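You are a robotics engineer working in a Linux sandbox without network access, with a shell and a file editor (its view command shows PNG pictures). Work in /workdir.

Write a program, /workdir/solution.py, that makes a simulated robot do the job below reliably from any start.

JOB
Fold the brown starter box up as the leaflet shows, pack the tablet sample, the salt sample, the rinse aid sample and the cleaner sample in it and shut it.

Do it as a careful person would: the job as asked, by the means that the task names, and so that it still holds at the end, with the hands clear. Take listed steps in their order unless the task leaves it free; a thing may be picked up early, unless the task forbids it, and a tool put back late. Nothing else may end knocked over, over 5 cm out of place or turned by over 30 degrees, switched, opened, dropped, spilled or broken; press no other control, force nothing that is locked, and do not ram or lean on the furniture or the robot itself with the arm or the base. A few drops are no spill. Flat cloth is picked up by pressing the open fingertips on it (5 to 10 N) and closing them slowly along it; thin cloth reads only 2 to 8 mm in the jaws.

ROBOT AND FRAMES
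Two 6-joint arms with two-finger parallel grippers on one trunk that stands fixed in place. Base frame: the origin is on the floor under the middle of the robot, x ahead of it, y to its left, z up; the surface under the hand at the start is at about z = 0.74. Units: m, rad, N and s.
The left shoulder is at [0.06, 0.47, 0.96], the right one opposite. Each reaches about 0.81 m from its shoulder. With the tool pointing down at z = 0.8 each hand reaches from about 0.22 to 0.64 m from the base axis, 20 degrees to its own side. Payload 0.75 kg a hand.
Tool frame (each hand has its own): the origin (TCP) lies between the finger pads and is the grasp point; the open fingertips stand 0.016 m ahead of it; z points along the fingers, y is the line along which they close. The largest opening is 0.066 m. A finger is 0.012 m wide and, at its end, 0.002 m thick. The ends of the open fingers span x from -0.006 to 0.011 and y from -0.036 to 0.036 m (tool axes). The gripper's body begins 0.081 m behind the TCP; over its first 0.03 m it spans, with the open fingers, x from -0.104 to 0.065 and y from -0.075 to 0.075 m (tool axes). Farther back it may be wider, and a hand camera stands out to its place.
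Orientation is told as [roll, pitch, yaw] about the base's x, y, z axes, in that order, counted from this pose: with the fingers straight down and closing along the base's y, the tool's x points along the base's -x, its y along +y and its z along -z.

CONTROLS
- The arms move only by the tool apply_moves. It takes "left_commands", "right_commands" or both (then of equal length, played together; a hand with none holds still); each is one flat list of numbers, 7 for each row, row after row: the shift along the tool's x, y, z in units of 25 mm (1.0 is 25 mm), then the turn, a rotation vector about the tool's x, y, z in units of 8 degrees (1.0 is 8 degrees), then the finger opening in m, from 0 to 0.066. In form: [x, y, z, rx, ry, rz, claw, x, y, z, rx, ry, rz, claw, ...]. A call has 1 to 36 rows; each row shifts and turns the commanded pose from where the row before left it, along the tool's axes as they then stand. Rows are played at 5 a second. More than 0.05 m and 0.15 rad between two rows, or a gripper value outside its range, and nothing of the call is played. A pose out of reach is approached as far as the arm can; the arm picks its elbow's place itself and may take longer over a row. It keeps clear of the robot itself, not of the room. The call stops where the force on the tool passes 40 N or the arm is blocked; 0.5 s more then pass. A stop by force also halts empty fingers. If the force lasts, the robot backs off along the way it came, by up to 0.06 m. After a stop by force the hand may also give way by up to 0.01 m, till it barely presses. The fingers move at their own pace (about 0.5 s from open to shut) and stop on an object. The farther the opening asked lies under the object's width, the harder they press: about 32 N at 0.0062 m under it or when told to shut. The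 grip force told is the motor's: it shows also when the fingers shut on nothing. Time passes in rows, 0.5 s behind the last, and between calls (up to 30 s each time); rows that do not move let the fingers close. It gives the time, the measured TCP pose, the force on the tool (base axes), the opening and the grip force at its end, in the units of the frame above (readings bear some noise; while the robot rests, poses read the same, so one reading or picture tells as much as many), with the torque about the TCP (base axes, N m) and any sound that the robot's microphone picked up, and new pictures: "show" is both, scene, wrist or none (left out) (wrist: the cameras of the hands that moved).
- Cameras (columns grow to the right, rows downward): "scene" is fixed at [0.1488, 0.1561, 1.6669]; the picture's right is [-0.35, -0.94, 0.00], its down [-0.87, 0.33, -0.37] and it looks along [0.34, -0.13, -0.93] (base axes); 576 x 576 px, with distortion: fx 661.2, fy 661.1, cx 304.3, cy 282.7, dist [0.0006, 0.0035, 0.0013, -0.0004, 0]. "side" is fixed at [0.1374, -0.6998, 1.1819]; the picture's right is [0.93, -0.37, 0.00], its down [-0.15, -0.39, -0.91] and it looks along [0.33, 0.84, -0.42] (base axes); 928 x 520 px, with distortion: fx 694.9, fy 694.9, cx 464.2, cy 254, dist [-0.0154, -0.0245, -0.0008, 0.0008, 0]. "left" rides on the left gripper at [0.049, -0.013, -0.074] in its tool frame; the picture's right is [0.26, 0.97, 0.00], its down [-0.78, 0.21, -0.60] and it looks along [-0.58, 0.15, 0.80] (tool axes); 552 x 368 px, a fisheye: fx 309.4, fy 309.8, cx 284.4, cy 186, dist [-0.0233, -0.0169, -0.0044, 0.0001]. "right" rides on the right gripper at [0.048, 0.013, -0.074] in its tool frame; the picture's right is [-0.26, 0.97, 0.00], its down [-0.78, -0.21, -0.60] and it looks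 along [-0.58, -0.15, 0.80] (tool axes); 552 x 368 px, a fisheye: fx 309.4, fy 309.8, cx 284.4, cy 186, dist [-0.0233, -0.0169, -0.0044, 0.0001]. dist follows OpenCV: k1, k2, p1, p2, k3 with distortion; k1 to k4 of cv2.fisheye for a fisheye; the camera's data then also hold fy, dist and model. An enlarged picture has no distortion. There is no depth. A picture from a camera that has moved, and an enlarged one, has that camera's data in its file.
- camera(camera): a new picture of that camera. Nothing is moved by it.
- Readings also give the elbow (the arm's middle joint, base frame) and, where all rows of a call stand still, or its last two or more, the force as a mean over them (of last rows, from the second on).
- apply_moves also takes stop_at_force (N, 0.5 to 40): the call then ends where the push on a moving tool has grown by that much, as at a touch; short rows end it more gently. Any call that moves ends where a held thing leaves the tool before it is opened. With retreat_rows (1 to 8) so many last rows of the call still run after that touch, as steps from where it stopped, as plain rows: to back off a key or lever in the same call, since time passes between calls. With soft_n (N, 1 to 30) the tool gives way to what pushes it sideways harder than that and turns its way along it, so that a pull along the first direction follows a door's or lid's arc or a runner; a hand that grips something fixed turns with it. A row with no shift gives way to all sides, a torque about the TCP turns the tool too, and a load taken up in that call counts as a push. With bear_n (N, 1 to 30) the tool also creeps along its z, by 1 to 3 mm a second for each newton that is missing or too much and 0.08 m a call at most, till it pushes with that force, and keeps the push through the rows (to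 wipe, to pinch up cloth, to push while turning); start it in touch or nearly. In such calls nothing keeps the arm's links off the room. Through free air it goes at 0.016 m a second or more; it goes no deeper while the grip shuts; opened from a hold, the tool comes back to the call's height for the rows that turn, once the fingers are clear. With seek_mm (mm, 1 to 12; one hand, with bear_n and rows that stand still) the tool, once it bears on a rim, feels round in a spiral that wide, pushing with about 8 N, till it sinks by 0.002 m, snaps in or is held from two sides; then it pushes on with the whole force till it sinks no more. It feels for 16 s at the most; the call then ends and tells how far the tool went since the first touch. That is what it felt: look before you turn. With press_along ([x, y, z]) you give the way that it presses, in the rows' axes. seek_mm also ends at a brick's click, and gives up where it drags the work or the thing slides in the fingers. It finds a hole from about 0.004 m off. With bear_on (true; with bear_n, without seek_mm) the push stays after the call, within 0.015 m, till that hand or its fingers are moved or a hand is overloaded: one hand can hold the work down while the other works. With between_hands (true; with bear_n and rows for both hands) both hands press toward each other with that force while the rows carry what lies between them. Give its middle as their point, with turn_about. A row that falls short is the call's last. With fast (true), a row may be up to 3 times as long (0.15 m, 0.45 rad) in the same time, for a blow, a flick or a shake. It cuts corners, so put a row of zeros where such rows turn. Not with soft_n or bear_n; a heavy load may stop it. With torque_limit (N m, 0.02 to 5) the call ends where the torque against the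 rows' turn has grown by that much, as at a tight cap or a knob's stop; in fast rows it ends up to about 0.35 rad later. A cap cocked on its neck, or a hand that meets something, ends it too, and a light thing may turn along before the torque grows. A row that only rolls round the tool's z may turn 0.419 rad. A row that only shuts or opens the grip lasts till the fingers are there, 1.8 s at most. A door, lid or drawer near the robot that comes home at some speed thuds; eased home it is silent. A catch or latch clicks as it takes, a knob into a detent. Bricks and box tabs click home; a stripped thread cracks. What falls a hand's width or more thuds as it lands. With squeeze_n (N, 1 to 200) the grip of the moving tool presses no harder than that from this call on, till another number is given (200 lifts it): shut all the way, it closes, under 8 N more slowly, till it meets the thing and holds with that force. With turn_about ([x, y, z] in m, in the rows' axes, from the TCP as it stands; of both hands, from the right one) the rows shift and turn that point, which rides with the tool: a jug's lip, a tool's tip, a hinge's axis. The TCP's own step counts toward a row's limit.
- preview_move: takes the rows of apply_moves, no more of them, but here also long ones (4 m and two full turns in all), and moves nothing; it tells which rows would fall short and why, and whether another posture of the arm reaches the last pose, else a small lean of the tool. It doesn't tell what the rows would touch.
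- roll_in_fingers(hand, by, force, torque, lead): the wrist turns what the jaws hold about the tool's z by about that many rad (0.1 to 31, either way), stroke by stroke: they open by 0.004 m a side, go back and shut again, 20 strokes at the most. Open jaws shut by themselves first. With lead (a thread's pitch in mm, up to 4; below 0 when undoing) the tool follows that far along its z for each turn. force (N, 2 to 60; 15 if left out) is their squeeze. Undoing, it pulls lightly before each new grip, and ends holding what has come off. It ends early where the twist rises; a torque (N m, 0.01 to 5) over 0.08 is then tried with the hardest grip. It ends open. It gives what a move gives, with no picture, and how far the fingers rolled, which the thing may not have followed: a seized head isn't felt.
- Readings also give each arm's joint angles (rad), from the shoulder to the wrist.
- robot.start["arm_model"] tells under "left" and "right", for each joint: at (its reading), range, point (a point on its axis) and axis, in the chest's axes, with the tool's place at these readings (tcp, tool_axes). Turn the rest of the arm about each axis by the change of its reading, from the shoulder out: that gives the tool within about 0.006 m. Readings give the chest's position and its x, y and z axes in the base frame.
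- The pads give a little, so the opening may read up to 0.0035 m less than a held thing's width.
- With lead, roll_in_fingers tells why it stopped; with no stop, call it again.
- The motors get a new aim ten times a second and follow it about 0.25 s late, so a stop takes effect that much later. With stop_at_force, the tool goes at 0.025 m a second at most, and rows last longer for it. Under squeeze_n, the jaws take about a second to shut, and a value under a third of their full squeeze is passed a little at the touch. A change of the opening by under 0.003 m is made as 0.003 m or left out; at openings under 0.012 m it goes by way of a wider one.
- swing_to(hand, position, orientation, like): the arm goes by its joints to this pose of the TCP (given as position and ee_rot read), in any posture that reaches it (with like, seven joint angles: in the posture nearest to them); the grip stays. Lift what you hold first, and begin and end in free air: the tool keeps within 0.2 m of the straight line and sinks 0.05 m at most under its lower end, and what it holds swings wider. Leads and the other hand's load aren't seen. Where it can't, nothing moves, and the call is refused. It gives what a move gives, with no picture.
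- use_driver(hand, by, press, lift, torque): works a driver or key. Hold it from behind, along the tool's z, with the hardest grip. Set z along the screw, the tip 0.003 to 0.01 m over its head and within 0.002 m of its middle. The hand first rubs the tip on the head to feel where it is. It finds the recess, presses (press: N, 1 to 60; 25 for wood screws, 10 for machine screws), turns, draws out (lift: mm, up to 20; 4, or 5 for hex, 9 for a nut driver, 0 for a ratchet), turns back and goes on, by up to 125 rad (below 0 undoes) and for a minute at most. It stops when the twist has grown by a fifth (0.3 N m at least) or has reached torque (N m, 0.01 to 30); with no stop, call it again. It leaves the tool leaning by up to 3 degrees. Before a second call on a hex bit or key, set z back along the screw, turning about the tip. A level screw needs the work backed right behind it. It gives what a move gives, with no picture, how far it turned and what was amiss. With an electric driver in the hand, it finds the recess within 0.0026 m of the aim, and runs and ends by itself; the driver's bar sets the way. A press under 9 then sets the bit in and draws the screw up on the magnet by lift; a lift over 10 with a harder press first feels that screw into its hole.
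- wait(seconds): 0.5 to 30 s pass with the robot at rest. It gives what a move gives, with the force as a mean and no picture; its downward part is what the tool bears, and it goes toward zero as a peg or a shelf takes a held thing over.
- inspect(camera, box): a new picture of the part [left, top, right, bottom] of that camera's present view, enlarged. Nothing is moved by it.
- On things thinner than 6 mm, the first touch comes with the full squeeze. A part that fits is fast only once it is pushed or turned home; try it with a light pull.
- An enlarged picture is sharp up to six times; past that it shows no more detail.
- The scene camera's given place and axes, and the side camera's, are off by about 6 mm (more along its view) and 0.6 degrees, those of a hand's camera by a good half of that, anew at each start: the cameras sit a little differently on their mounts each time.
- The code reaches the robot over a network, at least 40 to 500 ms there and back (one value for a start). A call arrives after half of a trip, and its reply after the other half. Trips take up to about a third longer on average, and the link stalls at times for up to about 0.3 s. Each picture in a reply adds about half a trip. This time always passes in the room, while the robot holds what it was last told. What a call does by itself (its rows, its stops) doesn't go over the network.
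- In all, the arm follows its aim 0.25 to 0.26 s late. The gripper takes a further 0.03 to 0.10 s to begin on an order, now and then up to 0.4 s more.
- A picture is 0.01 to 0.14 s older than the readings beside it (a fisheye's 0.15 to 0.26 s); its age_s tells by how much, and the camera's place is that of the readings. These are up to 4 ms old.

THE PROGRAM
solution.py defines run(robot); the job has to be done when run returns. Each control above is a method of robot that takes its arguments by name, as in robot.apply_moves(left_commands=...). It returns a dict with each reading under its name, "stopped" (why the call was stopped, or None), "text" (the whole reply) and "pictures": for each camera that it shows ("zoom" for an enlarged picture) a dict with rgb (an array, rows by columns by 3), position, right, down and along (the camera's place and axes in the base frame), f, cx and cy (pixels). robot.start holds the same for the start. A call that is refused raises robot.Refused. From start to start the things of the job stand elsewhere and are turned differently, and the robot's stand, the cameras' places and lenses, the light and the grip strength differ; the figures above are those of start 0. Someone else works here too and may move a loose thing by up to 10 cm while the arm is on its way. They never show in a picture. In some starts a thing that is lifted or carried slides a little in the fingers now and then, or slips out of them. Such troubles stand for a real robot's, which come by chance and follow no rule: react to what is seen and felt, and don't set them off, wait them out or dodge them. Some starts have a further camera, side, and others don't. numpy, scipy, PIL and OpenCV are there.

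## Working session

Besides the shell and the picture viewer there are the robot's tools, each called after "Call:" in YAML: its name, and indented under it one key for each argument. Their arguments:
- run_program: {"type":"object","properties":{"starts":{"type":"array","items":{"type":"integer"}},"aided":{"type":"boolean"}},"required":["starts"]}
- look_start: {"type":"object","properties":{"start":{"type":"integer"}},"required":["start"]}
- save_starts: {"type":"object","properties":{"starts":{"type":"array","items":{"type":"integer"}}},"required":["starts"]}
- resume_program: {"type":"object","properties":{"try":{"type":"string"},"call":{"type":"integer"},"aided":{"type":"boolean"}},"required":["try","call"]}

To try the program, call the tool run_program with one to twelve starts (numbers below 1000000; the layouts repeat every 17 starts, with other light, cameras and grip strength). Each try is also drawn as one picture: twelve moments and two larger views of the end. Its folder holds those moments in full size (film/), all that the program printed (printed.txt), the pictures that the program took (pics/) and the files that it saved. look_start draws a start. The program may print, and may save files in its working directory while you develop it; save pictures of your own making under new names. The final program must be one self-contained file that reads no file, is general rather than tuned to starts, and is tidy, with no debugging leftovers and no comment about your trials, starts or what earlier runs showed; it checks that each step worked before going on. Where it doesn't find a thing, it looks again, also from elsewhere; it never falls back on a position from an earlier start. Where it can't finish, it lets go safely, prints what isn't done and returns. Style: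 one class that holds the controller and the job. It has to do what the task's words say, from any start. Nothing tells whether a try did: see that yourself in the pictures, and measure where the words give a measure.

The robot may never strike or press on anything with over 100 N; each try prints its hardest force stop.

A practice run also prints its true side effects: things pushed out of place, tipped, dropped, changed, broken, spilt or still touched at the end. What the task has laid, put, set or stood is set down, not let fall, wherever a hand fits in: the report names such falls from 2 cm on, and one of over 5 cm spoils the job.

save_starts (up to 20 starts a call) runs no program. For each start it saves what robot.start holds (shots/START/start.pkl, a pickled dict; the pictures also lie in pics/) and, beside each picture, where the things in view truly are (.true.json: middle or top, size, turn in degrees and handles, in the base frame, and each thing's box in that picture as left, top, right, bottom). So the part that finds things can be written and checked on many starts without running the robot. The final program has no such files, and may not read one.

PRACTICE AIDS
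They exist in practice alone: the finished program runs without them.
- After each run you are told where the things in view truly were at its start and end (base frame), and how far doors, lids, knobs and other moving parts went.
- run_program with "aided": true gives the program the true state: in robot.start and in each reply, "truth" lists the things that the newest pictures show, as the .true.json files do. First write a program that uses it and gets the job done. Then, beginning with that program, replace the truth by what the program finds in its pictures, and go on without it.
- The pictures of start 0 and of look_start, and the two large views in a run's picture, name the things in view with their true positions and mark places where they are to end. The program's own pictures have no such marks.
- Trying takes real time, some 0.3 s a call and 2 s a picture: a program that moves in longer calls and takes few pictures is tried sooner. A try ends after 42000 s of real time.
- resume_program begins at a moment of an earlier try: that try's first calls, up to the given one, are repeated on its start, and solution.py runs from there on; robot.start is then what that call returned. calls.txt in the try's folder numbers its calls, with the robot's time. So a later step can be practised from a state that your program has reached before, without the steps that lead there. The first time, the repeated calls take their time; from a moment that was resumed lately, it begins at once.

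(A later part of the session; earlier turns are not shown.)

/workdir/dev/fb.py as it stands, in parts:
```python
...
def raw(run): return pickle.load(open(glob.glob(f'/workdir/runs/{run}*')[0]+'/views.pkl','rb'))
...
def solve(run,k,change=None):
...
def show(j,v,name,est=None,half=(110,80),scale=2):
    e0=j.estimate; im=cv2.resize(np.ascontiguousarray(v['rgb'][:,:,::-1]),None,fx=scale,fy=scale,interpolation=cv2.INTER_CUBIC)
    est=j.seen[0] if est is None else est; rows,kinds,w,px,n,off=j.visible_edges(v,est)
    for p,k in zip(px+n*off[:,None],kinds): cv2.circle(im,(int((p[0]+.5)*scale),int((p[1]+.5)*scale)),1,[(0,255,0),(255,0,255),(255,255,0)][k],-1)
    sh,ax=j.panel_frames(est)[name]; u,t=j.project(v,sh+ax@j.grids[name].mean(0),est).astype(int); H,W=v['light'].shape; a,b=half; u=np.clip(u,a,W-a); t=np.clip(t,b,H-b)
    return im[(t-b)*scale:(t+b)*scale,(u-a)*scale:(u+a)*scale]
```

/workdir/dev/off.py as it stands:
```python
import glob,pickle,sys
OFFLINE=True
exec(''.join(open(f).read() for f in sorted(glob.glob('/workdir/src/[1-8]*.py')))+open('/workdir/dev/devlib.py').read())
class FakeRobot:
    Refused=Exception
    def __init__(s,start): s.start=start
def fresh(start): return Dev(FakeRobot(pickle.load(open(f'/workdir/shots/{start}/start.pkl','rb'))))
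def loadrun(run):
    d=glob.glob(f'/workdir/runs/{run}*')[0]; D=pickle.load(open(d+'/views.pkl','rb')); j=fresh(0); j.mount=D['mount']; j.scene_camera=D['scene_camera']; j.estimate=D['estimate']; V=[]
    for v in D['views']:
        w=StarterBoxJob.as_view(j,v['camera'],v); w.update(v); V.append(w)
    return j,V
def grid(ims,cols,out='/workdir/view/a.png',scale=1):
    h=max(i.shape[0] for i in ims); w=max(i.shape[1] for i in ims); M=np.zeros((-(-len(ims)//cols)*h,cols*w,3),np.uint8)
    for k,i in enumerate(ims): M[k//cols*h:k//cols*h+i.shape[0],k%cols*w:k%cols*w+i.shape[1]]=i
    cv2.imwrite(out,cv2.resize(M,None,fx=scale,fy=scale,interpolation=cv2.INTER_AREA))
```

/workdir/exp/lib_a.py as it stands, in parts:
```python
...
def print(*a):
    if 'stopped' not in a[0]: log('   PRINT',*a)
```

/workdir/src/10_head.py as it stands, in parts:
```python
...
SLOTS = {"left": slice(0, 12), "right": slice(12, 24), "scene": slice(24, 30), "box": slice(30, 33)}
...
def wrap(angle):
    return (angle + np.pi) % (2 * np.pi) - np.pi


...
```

```bash
cd /workdir; cat > /tmp/a.py <<'E'
exec(open('/workdir/dev/fb.py').read())
j,V,c=solve('094_start11',2); print(V[0]['T']['box'])
grid([show(j,v,'base',half=(270,180 if i else 270),scale=1) for i,v in enumerate(V)],3)
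for run in sorted(glob.glob('/workdir/runs/104_*')+glob.glob('/workdir/runs/094_*')):
    r=run.split('/')[-1]; D=raw(r)
    for k,c in enumerate(D['checks']):
        T=D['views'][c['views'][0]]['T']['box']
        if T['tilt']>0.8: print(r,k,c['op'],T['tilt'],T['centre'][2],end='; ')
E
python3 /tmp/a.py | cut -c1-1500; grep -h "^ *[0-4] c" runs/094_start11*/log.txt | cut -c1-200
```

```text
{'name': 'brown starter box', 'centre': [0.407, -0.034, 0.749], 'size': [0.183, 0.143, 0.003], 'yaw': 178.0, 'tilt': 4, 'foot_top_z': [0.74, 0.757]}
094_start11 2 pry 4 0.749; 
 0 c58 t88 cal |  =>   
 1 c82 t136 drag |  =>  @396,-36,178 d[11, -8, -2]
 2 c112 t194 pry | l43[0, 0, 11, 0] top side+5 => side+8 @399,-35,178 d[3, 1, 0]
 3 c131 t228 drag |  =>  @386,-27,179 
 4 c160 t285 pry | l32[0, 0, 11, 0] top side+42 side-6 back13 wing-6 => side+16 wing-6 @389,-26,179 d[3, 1, 0]
```

View /workdir/view/a.png

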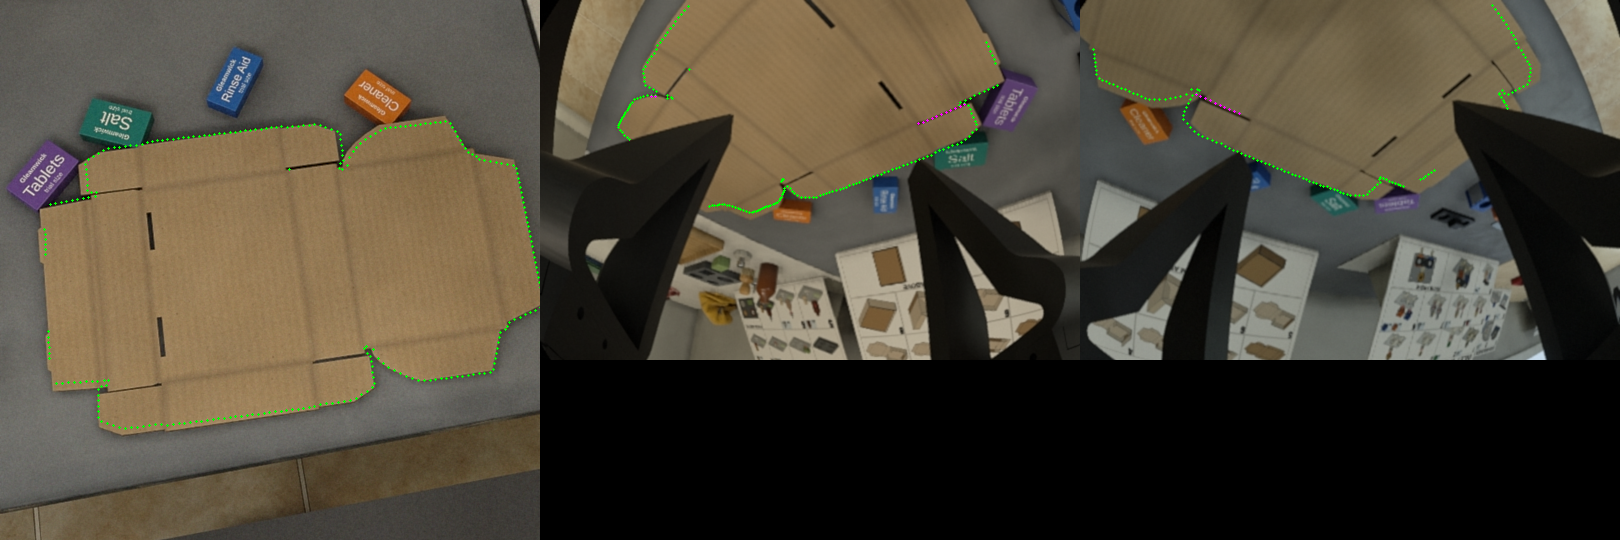

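```bash
cd /workdir; cat > /tmp/a.py <<'E'
exec(open('/workdir/dev/fb.py').read())
A=[]
for run in sorted(glob.glob('/workdir/runs/104_*')+glob.glob('/workdir/runs/094_*')):
    r=run.split('/')[-1]; C=raw(r)['checks']
    for a,c in zip(C,C[1:]):
        if c['op']=='drag':
            w=(c['before']-a['truth'])[30:33]; m=(c['truth']-c['before'])[30:33]; w[2]=wrap(w[2]); m[2]=wrap(m[2]); s=np.array([1e3,1e3,57.3]); A.append(np.r_[w*s,m*s,c['truth'][SLOTS['side+']][0]+c['truth'][SLOTS['side-']][0]])
    T=raw(r)['views'][0]['T']; print(r[9:],'box %.3f'%T['box']['centre'][0],'samples',np.array(sorted(v['centre'][0] for k,v in T.items() if 'sample' in k))*100,end=' | ')
A=np.array(A); print()
for i,n in enumerate('xyψ'):
    for lo,hi in ((-300,-40),(-40,-20),(-20,-8),(-8,8),(8,20),(20,40),(40,300)):
        m=(A[:,i]>lo)&(A[:,i]<=hi)
        if m.sum()>2: print(n,lo,hi,m.sum(),np.percentile(A[m,3+i],(10,50,90)).round(1))
E
python3 /tmp/a.py | cut -c1-1500
```

```text
0 box 0.390 samples [53.5 60.7 62.7 63.3] | 10 box 0.415 samples [62.9 65.5 67.3 72.9] | 11 box 0.367 samples [52.9 55.  55.5 60.2] | 14 box 0.456 samples [51.  62.9 64.  68.9] | 16 box 0.413 samples [56.8 61.6 62.8 63.7] | 5 box 0.378 samples [56.1 60.2 61.4 65.8] | 7 box 0.379 samples [56.  57.2 58.3 64.8] | 9 box 0.445 samples [59.2 65.7 65.7 67.7] | 1 box 0.405 samples [58.5 59.2 61.  62.7] | 12 box 0.428 samples [61.8 62.8 63.8 63.8] | 13 box 0.407 samples [59.2 60.  61.5 63.2] | 15 box 0.420 samples [59.  62.2 62.3 66.9] | 2 box 0.418 samples [55.4 63.  66.7 67. ] | 4 box 0.368 samples [54.7 55.4 61.9 66.5] | 5 box 0.378 samples [56.1 60.2 61.4 65.8] | 6 box 0.399 samples [55.6 59.3 62.2 63.9] | 8 box 0.368 samples [52.5 59.  63.  67.3] | 9 box 0.445 samples [59.2 65.7 65.7 67.7] | 
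x -300 -40 24 [ 3.9  8.7 16.1]
x -40 -20 16 [ 1.5  4.3 13.8]
x -20 -8 22 [-1.9  1.1 11.2]
x -8 8 19 [2.2 4.6 8.3]
x 8 20 14 [4.6 5.5 8.6]
x 20 40 32 [3.1 5.4 6.9]
x 40 300 5 [1.3 5.  5.5]
y -300 -40 8 [1.7 3.6 6.3]
y -40 -20 8 [-3.6 -2.2 -0.8]
y -20 -8 13 [-3.1 -1.1  4.5]
y -8 8 76 [-2.4 -0.1  2.1]
y 8 20 9 [-1.7  2.1  4. ]
y 20 40 6 [-0.8  1.   4.3]
y 40 300 12 [-9.5 -4.6  1. ]
ψ -40 -20 3 [5.2 6.  8.4]
ψ -20 -8 4 [1.  2.  4.4]
ψ -8 8 113 [-1.  0.  1.]
ψ 8 20 6 [-4.  -2.5 -1.5]
ψ 20 40 6 [-13.   -6.5  -4. ]
```

```bash
cd /workdir; cat src/20_arm.py; sed -n '/def crowding/,$p' src/25_plan.py
```

```text
    # ------------------------------------------------------------------ arm model

    @staticmethod
    def chain(hand, q):
        """TCP, tool axes, elbow and wrist for six joint angles."""
        axes = about_z(q[0]) @ about_y(q[1])
        elbow = SHOULDER[hand] + axes @ UPPER_ARM
        axes = axes @ about_y(q[2] - np.pi / 2)
        wrist = elbow + FOREARM * axes[:, 0]
        axes = axes @ about_x(q[3]) @ about_y(q[4]) @ about_x(q[5])
        return wrist + WRIST * axes[:, 0], axes @ FLANGE, elbow, wrist

    @staticmethod
    def solve(hand, tcp, tool):
        """Joint angles for a tool pose; the arm is stretched toward a pose that is out of reach."""
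        reach = tcp - WRIST * tool[:, 2] - SHOULDER[hand]
        upper, lean = np.linalg.norm(UPPER_ARM), np.arctan2(UPPER_ARM[2], UPPER_ARM[0])
        span = min(np.linalg.norm(reach), upper + FOREARM - 1e-6)
        rise = np.arctan2(reach[2], np.hypot(reach[0], reach[1]))
        rise += np.arccos((upper ** 2 + span ** 2 - FOREARM ** 2) / (2 * upper * span))
        bend = np.arccos((upper ** 2 + FOREARM ** 2 - span ** 2) / (2 * upper * FOREARM))
        q = [np.arctan2(reach[1], reach[0]), lean - rise, 1.5 * np.pi - bend - lean]
        rest = (about_z(q[0]) @ about_y(q[1] + q[2] - np.pi / 2)).T @ tool @ FLANGE.T
        return np.array(q + [np.arctan2(rest[1, 0], -rest[2, 0]), np.arccos(np.clip(rest[0, 0], -1, 1)),
                             np.arctan2(rest[0, 1], rest[0, 2])])

    def joint_axes(self, hand, q):
        """The direction of each joint's axis and a point on it."""
        _, tool, elbow, wrist = self.chain(hand, q)
        level = about_z(q[0])[:, 1]
        forearm = unit(wrist - elbow)
        directions = np.array([[0, 0, 1], level, level, forearm, turn(forearm * q[3]) @ level, tool[:, 2]])
        return directions, np.array([SHOULDER[hand], SHOULDER[hand], elbow, wrist, wrist, wrist])

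    def tip_jacobian(self, hand, q):
        tcp, tool, _, _ = self.chain(hand, q)
        directions, points = self.joint_axes(hand, q)
        return np.cross(directions, tcp + tool @ FINGERTIP - points).T

    def weight_torque(self, hand, q):
        tcp, tool, elbow, wrist = self.chain(hand, q)
        directions, points = self.joint_axes(hand, q)
        torque = np.zeros(6)
        for mass, centre, joints in ((0.8, 0.75 * elbow + 0.25 * SHOULDER[hand], 2), (0.75, (elbow + wrist) / 2, 3),
                                     (0.1, wrist, 3), (0.75, tcp + tool @ [-0.01, 0, -0.11], 6)):
            torque[:joints] -= 9.81 * mass * np.cross(directions, centre - points)[:joints, 2]
        return torque

    def read_pose(self, hand):
        angles = self.reply[hand + "_ee_rot"]
        return np.array(self.reply[hand + "_position"]), Rotation.from_euler("xyz", angles).as_matrix() @ TOOL_DOWN

    def read_joints(self, hand):
        return self.solve(hand, *self.read_pose(hand))

    def joints(self, hand):
        """The true joint angles: the readings with the calibrated offsets."""
        return self.read_joints(hand) + self.estimate[SLOTS[hand]][:6]

    def tip(self, hand, finger=0, q=None, width=None):
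        """Where the middle of the fingertips is (finger 0), or the tip of the finger on the -y or +y side."""
        tcp, tool, _, _ = self.chain(hand, self.joints(hand) if q is None else q)
        width = self.reply[hand + "_width"] if width is None else width
        return tcp + tool @ (FINGERTIP + [0, finger * width / 2, 0])

    def posture(self, hand, point, tool, finger=0, width=0.0):
        """Joint angles that put a fingertip at a point."""
        return self.solve(hand, point - tool @ (FINGERTIP + [0, finger * width / 2, 0]), tool)

    @staticmethod
    def in_range(q):
        return bool(np.all(q > JOINT_LOW) and np.all(q < JOINT_HIGH))

    def hand_parts(self, width):
        """The hand as convex parts in tool axes: the two fingers first."""
        parts = [(FINGER + [0, width / 2, 0]) * [1, side, 1] for side in (-1, 1)]
        for low, high in HAND_BLOCKS:
            parts.append(np.array(np.meshgrid(*zip(low, high))).reshape(3, -1).T)
        return parts

    def arm_parts(self, hand, q, width):
        tcp, tool, elbow, wrist = self.chain(hand, q)
        parts = [tcp + part @ tool.T for part in self.hand_parts(width)]
        corners = np.vstack([np.eye(3), -np.eye(3)]) * 0.042
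        for a, b in ((wrist, elbow), (elbow, SHOULDER[hand])):
            parts.append(np.vstack([a + corners, b + corners]))
        return parts

    # ------------------------------------------------------------------ motion

    def command_pose(self, hand, q, push):
        """The pose to ask for, so that the soft joints end up at q and press with the force push."""
        step = q - self.aim[hand]
        self.heading[hand] = np.clip(self.heading[hand] + step / (0.04 * DEG), -1, 1)
        self.aim[hand], self.push[hand] = q, push
        lead = FRICTION_BAND * self.heading[hand] - SAG * self.weight_torque(hand, q) + self.trim[hand]
        lead += self.tip_jacobian(hand, q).T @ push / STIFFNESS
        return self.chain(hand, q - self.estimate[SLOTS[hand]][:6] + lead)[:2]

    def play(self, tracks, carrying=False, **options):
        """Play rows of (joints, opening, push) for one hand or both."""
        count = max(len(track) for track in tracks.values())
        batch, sources = {hand: [] for hand in tracks}, []
        for index in range(count):
            goals = {}
            for hand, track in tracks.items():
                q, self.width[hand], push = track[min(index, len(track) - 1)]
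                goals[hand] = self.command_pose(hand, q, push)
            pieces = 1 + int(max(max(np.linalg.norm(goal[0] - self.sent[hand][0]) / 0.048,
                                     np.linalg.norm(turn_vector(self.sent[hand][1].T @ goal[1])) / 0.145)
                                 for hand, goal in goals.items()))
            sources += [index] * pieces
            for hand, (place, axes) in goals.items():
                shift = (place - self.sent[hand][0]) / pieces
                swing = turn_vector(self.sent[hand][1].T @ axes) / pieces
                for piece in range(pieces):
                    before = self.sent[hand][1] @ turn(swing * piece)
                    batch[hand].append([*(before.T @ shift / 0.025), *(swing / (8 * DEG)), self.width[hand]])
                self.sent[hand] = place, axes
        size = -(-len(sources) // -(-len(sources) // 36))
        for first in range(0, len(sources), size):
            commands = {hand + "_commands": [float(v) for row in rows[first:first + size] for v in row]
                        for hand, rows in batch.items()}
            self.reply = self.robot.apply_moves(**commands, **options)
            self.clicks += sum(line.count("click") for line in self.reply["text"].splitlines() if "heard" in line)
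            stopped = self.reply["stopped"]
            if stopped:
                for hand in tracks:
                    self.start_afresh(hand)
                if carrying or "left the tool" not in stopped:
                    raise Setback(stopped.split(";")[0])
                # Card that leaves the jaws is no mishap: the rest of the rows follow.
                row = re.search(r"row (\d+)", stopped)
                if row:
                    index = sources[min(first + int(row.group(1)), len(sources) - 1)]
                    self.play({hand: track[min(index, len(track) - 1):] for hand, track in tracks.items()})
                return
            short = [hand for hand in tracks if f"{hand} hand out of reach" in self.reply["text"]]
            for hand in short:
                self.start_afresh(hand)
            if short:
                return

    def start_afresh(self, hand):
        """After a stop, the robot holds the hand where it has got to."""
        q = self.read_joints(hand)
        self.sent[hand] = self.chain(hand, q - SAG * self.weight_torque(hand, q))[:2]
        self.aim[hand] = self.joints(hand)
        self.heading[hand], self.trim[hand], self.push[hand] = np.zeros(6), np.zeros(6), np.zeros(3)

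    def swing(self, hand, q):
        """Go to a posture straight through joint space."""
        self.trim[hand] = np.zeros(6)
        place, axes = self.command_pose(hand, q, np.zeros(3))
        angles = Rotation.from_matrix(axes @ TOOL_DOWN).as_euler("xyz")
        self.reply = self.robot.swing_to(hand=hand, position=place.tolist(), orientation=angles.tolist(),
                                         like=np.insert(q * READ_SIGNS[hand], 2, 0.0).tolist())
        self.sent[hand] = place, axes
        if self.reply["stopped"]:
            self.start_afresh(hand)
            raise Setback(self.reply["stopped"].split(";")[0])

    def set_width(self, hand, width, **options):
        if width != self.width[hand]:
            self.play({hand: [(self.aim[hand], width, self.push[hand])]}, **options)

    def line_track(self, hand, stops, step=0.01, finger=0, start=None):
        """Rows along which a fingertip runs straight from stop to stop: (point, tool axes, opening, push)."""
        q, width, push = start or (self.aim[hand], self.width[hand], self.push[hand])
        here, tool = self.tip(hand, finger, q, width), self.chain(hand, q)[1]
        track = []
        for point, axes, opening, force in stops:
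            swing = turn_vector(tool.T @ axes)
            count = 1 + int(max(np.linalg.norm(point - here) / step, np.linalg.norm(swing) / min(0.13, 12 * step),
                                abs(opening - width) / (2 * step) if finger else 0))
            for share in np.linspace(0, 1, count + 1)[1:]:
                gap = width + (opening - width) * share if finger else opening
                q = self.posture(hand, here + (point - here) * share, tool @ turn(swing * share), finger, gap)
                track.append((q, gap, push + (np.asarray(force, float) - push) * share))
            here, tool, width, push = point, axes, opening, np.asarray(force, float)
        return track

    def glide(self, hand, point, tool=None, width=None, push=(0, 0, 0), step=0.01, finger=0, **options):
        tool = self.chain(hand, self.aim[hand])[1] if tool is None else tool
        width = self.width[hand] if width is None else width
        track = self.line_track(hand, [(np.asarray(point, float), tool, width, push)], step, finger)
        self.play({hand: track}, **options)

    def settle(self, hand, tolerance=0.8 * MM, tries=3):
        """In free air, work off what the servos still miss of the aim."""
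        for _ in range(tries):
            if np.linalg.norm(self.tip(hand) - self.tip(hand, q=self.aim[hand])) < tolerance:
                return
            miss = self.aim[hand] - self.joints(hand)
            moving = np.abs(miss) > np.array([0.04, 0.04, 0.05, 0.25, 0.1, 0.5]) * DEG
            turned = moving & (miss * self.heading[hand] <= 0)
            self.heading[hand] = np.where(moving, np.sign(miss), self.heading[hand])
            self.trim[hand] = self.trim[hand] + np.where(moving, np.where(turned, 0.5, 0.9) * miss, 0)
            self.play({hand: [(self.aim[hand], self.width[hand], self.push[hand])]})

    def parked(self, hand):
        return self.posture(hand, np.array([0.30, 0.43 * SIDE[hand], 0.95]), attitude(-20 * SIDE[hand], 5))
    def crowding(self, hand, q, width, card, arm):
        """By how many mm a hand lacks room from the table, the trunk, points on the card and points on the other arm."""
        tcp, tool, _, _ = self.chain(hand, q)
        body = tcp + np.vstack([part[4:] if len(part) > 8 else part for part in self.hand_parts(width)]) @ tool.T
        lacks = [TABLE + 0.012 - body[:, 2].min(),
                 0.008 + np.minimum(TRUNK_FRONT - body[:, 0], TRUNK_TOP - body[:, 2]).max(),
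                 0.006 - self.gap(hand, q, width, card), 0.022 - self.gap(hand, q, width, arm)]
        return np.maximum(lacks, 0) / MM

    @staticmethod
    def strain(q):
        """By how many degrees joints come too near their ends."""
        excess = np.maximum(np.maximum(EASY_LOW - q, q - EASY_HIGH), 0).sum() / DEG
        return excess + excess ** 2 / 10

    def rate(self, hand, options, card=None, arm=None):
        """Of options (cost, finger, stops), the one that the arm reaches best and with room to spare, and its poses."""
        card, arm = (np.zeros((0, 3)) if points is None else points for points in (card, arm))
        rated = []
        for cost, finger, stops in options:
            keys = [stops[i] for i in np.unique(np.linspace(0, len(stops) - 1, 5).round().astype(int))]
            poses = [(self.posture(hand, point, tool, finger, width), width) for point, tool, width, _ in keys]
            cost += np.abs(np.diff([q for q, _ in poses], axis=0)).max(initial=0) // 2.6 * 100
            rated.append((cost + max(self.strain(q) for q, _ in poses), finger, stops, poses))
        best = (np.inf,)
        for cost, finger, stops, poses in sorted(rated, key=lambda entry: entry[0]):
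            if cost >= best[0]:
                break
            lacks = np.max([self.crowding(hand, q, width, card, arm) for q, width in poses], 0)
            if cost + 2 * lacks.sum() < best[0]:
                best = cost + 2 * lacks.sum(), finger, stops, poses, lacks
        self.note_choice(hand, *best)
        return best[:4]

    def choose(self, hand, options, card=None, arm=None):
        cost, *choice = self.rate(hand, options, card, arm)
        if cost > 160:
            raise Setback(f"the {hand} hand has no good way there")
        return choice

    def note_choice(self, hand, cost, finger, stops, poses, lacks):
        pass

    def bearing(self, hand, point):
        """The heading from a shoulder to a point, in degrees."""
        return np.arctan2(*(point - SHOULDER[hand])[1::-1]) / DEG

    def hold_down(self, hand, spots, poses, force=13.0, widths=(OPEN, 0.035, 0.01), height=CARD):
        """Press the box on the table with both fingertips, clear of the other hand in the given poses."""
        options = []
        for cost, spot in spots:
            point = self.on_box(*spot, height)
            for veer in range(-90, 91, 15):
                for tilt in range(0, 46, 5):
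                    tool = attitude(self.bearing(hand, point) + veer, tilt)
                    corner = UP * abs(tool[2] @ [4.8, 0, 0.4]) * MM
                    options += [(cost + abs(veer) / 30 + abs(tilt - 20) / 10 + (OPEN - width) * 60, 0,
                                 [(point + corner, tool, width, FREE)]) for width in widths]
        card = self.obstacles(SAMPLES if height > CARD else ())
        _, stops, _ = self.choose(hand, options, card, self.arm_points(OTHER[hand], poses))
        point, tool, width, _ = stops[0]
        self.come_down(hand, (point + UP * 0.008, tool, width, FREE))
        self.settle(hand, 1.5 * MM)
        self.play({hand: [(self.posture(hand, point + UP * above, tool), width, -UP * force * share)
                          for above, share in ((0.004, 0), (0.001, 0), (0, 0.15), (0, 0.4), (0, 0.7), (0, 1))]})
        return point
```

```bash
cd /workdir; sed -n '1,47p' src/25_plan.py
```

```text
    def trace(self, hand, stops, finger=0, step=0.005, most=5.0, extra=FREE):
        """Lead a fingertip from stop to stop against a load; what it lags is made up by a push of at most so many N."""
        for point, tool, width, push in stops:
            self.glide(hand, point, tool, width, push + extra, step, finger)
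            slope = self.tip_jacobian(hand, self.aim[hand])
            lag = point - self.tip(hand, finger, width=width)
            extra = extra + 0.7 * np.linalg.solve(slope / STIFFNESS @ slope.T, lag)
            extra = extra * min(1.0, most / (np.linalg.norm(extra) + 1e-9))
        return extra

    def come_down(self, hand, stop, finger=0):
        """Swing to above a stop and lower the fingertip to it."""
        point, tool, width, _ = stop
        above = np.r_[point[:2], max(point[2] + 0.03, TABLE + HOVER)]
        self.set_width(hand, width)
        self.swing(hand, self.posture(hand, above, tool, finger, width))
        self.glide(hand, point, tool, finger=finger, step=0.012)

    def withdraw(self, hand, way=FREE):
        """Ease the push, then leave by a shift and upward, and park."""
        tool, width = self.chain(hand, self.aim[hand])[1], self.width[hand]
        here = self.tip(hand, 0, self.aim[hand], width)
        clear = here + way + UP * 0.004
        above = np.r_[clear[:2], max(clear[2] + 0.03, TABLE + HOVER)]
        track = [(self.aim[hand], width, self.push[hand] * share) for share in (0.5, 0.0)]
        track += self.line_track(hand, [(clear, tool, width, FREE), (above, tool, width, FREE)], 0.012, start=track[-1])
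        self.play({hand: track})
        self.park(hand)

    def park(self, hand):
        if np.abs(self.aim[hand] - self.parked(hand)).max() > 0.01:
            self.swing(hand, self.parked(hand))

    def back_off(self):
        """Let go of whatever the hands hold or press, and take them out of the way."""
        for hand in sorted(HANDS, key=lambda hand: np.linalg.norm(self.push[hand])) * 2:
            try:
                if self.tip(hand)[2] < TABLE + 0.19:
                    self.set_width(hand, min(self.reply[hand + "_width"] + 0.012, OPEN))
                    self.withdraw(hand, -self.chain(hand, self.aim[hand])[1][:, 2] * 0.03)
                self.park(hand)
            except (Setback, self.robot.Refused):
                self.start_afresh(hand)

    # ------------------------------------------------------------------ keeping clear
```

```bash
cd /workdir; grep -l "no longer\|was missed\|left the tool" runs/*/log.txt | wc -l; grep -h "no longer\|was missed" runs/*/log.txt | sort | uniq -c; ls runs/104_start9*/ | grep -v ck_; cat > /tmp/a.py <<'E'
exec(open('/workdir/dev/fb.py').read())
for run in sorted(glob.glob('/workdir/runs/104_*')+glob.glob('/workdir/runs/094_*')):
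    r=run.split('/')[-1]; V=raw(r)['views']; last={}; out=[]
    for v in V:
        for k in v['fresh']:
            t=v['T'][k]
            if 'centre' in t and 'now' not in t:
                c=np.array(t['centre'][:2])
                if k in last and np.linalg.norm(c-last[k][0])>.02 and k!='box' and not ('sample' in k and abs(t['centre'][2]-.752)<.002): out.append('%s c%d-%d %.0f'%(k[:9],last[k][1],v['n'],np.linalg.norm(c-last[k][0])*1e3))
                last[k]=c,v['n']
    print(r,out)
E
python3 /tmp/a.py | cut -c1-250
```

```text
27
      1    PRINT packing the rinse aid sample: the rinse aid sample is no longer where it was
calls.txt
film
film.png
log.txt
pics
printed.txt
solution.py
views.pkl
094_start0 ['cleaner s c110-128 33', 'salt samp c878-888 76']
094_start10 ['cleaner s c998-1008 72', 'salt samp c1054-1063 63']
094_start11 ['salt samp c63-82 40', 'tablet sa c159-177 22', 'cleaner s c159-177 30', 'rinse aid c898-906 61', 'salt samp c969-977 72']
094_start14 ['rinse aid c124-141 34', 'cleaner s c911-920 75']
094_start16 ['salt samp c992-1002 74']
094_start5 []
094_start7 []
094_start9 ['cleaner s c891-900 57']
104_start1 []
104_start12 ['rinse aid c870-876 67', 'cleaner s c901-910 74']
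104_start13 []
104_start15 ['cleaner s c941-951 57', 'cleaner s c957-966 28', 'salt samp c1019-1027 61']
104_start2 ['rinse aid c147-167 27']
104_start4 ['cleaner s c915-924 74', 'salt samp c966-976 75']
104_start5 []
104_start6 ['cleaner s c112-133 25']
104_start8 ['salt samp c166-183 21']
104_start9 ['cleaner s c937-946 59', 'salt samp c1000-1008 77']
```

```bash
cd /workdir; grep -B1 -A2 "no longer" runs/*/log.txt | cut -c1-220; grep -hE " d\[" runs/09[3-9]*/log.txt runs/10*/log.txt | grep -v " drag " | grep -E "d\[(-?[0-9]{2,}|-?[0-9]+, -?[0-9]{2,})" | cut -c1-220
```

```text
runs/104_start12/log.txt-26 c864 t1434 fold_over flap | held flap112 => flap66  
runs/104_start12/log.txt:   PRINT packing the rinse aid sample: the rinse aid sample is no longer where it was
runs/104_start12/log.txt-27 c881 t1449 pack rinse aid | seen 0.00 None BACKOFF =>   
runs/104_start12/log.txt-28 c900 t1482 pack rinse aid | seen 0.96 [1, 0, 1] =>   
17 c538 t924 pry | top inner9 top10 front37 => front17 @403,-13,178 d[3, -13, -1]
16 c508 t952 pry | top inner9 top16 front34 => front15 top6 inner1 @399,2,1 d[0, 11, 0]
 1 c99 t155 pry | top  =>  @363,-123,-5 d[-14, -2, -4]
 3 c144 t236 pry | top  =>  @375,-100,-3 d[-12, -1, -3]
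 7 c256 t435 pry | top  =>  @374,-103,-1 d[-10, 2, -1]
12 c391 t642 fold_ear ear+ | held ear+132 side+81 rear+-12 BACKOFF => side+78 ear+78 @392,21,178 d[-7, 12, -2]
31 c987 t1577 raise_back | r68[0, 0, 0, 33] BACKOFF => back15 rear+80 @393,80,177 d[18, 13, 2]
 2 c188 t255 pry | top  =>  @373,-103,-3 d[-14, -4, -3]
19 c632 t1255 roll_front | held top98 front89 inner60 side-92 rear-80 ear+90 ear-90 side+90 rear+80 BACKOFF => front52 top56 inner62 side+88 ear+86 side-88 ear-86 @407,-41,-175 d[3, -10, 3]
21 c740 t1438 roll_front | held inner83 side-92 front12 top73 rear-80 ear+88 ear-90 side+89 rear+79 => front13 inner54 ear+76 ear-76 @420,-54,-171 d[11, -13, 2]
18 c679 t1115 roll_front | l15 held inner40 front19 top89 side-90 ear+83 rear-75 ear-83 side+90 BACKOFF => front15 top28 inner35 back6 side+82 ear+76 ear-77 @397,-126,1 d[-1, -18, -1]
21 c736 t1197 roll_front | held inner46 front19 top85 side+91 rear+78 ear-85 ear+85 side-91 => front17 top51 inner56 ear+75 ear-76 @414,0,178 d[10, -14, -3]
```

```bash
cd /workdir; grep -E "^ *(86[6-9]|87[0-7])\b" runs/104_start12/calls.txt | cut -c1-170; cat runs/104_start12/printed.txt | cut -c1-200 | head
```

```text
866 1434.5 s inspect
867 1435.0 s inspect
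868 1435.4 s inspect
869 1435.7 s camera
870 1436.0 s inspect
871 1437.2 s apply_moves
872 1439.4 s swing_to
873 1441.3 s apply_moves
874 1442.2 s apply_moves
875 1443.3 s wait
876 1443.5 s camera
877 1444.7 s apply_moves
```

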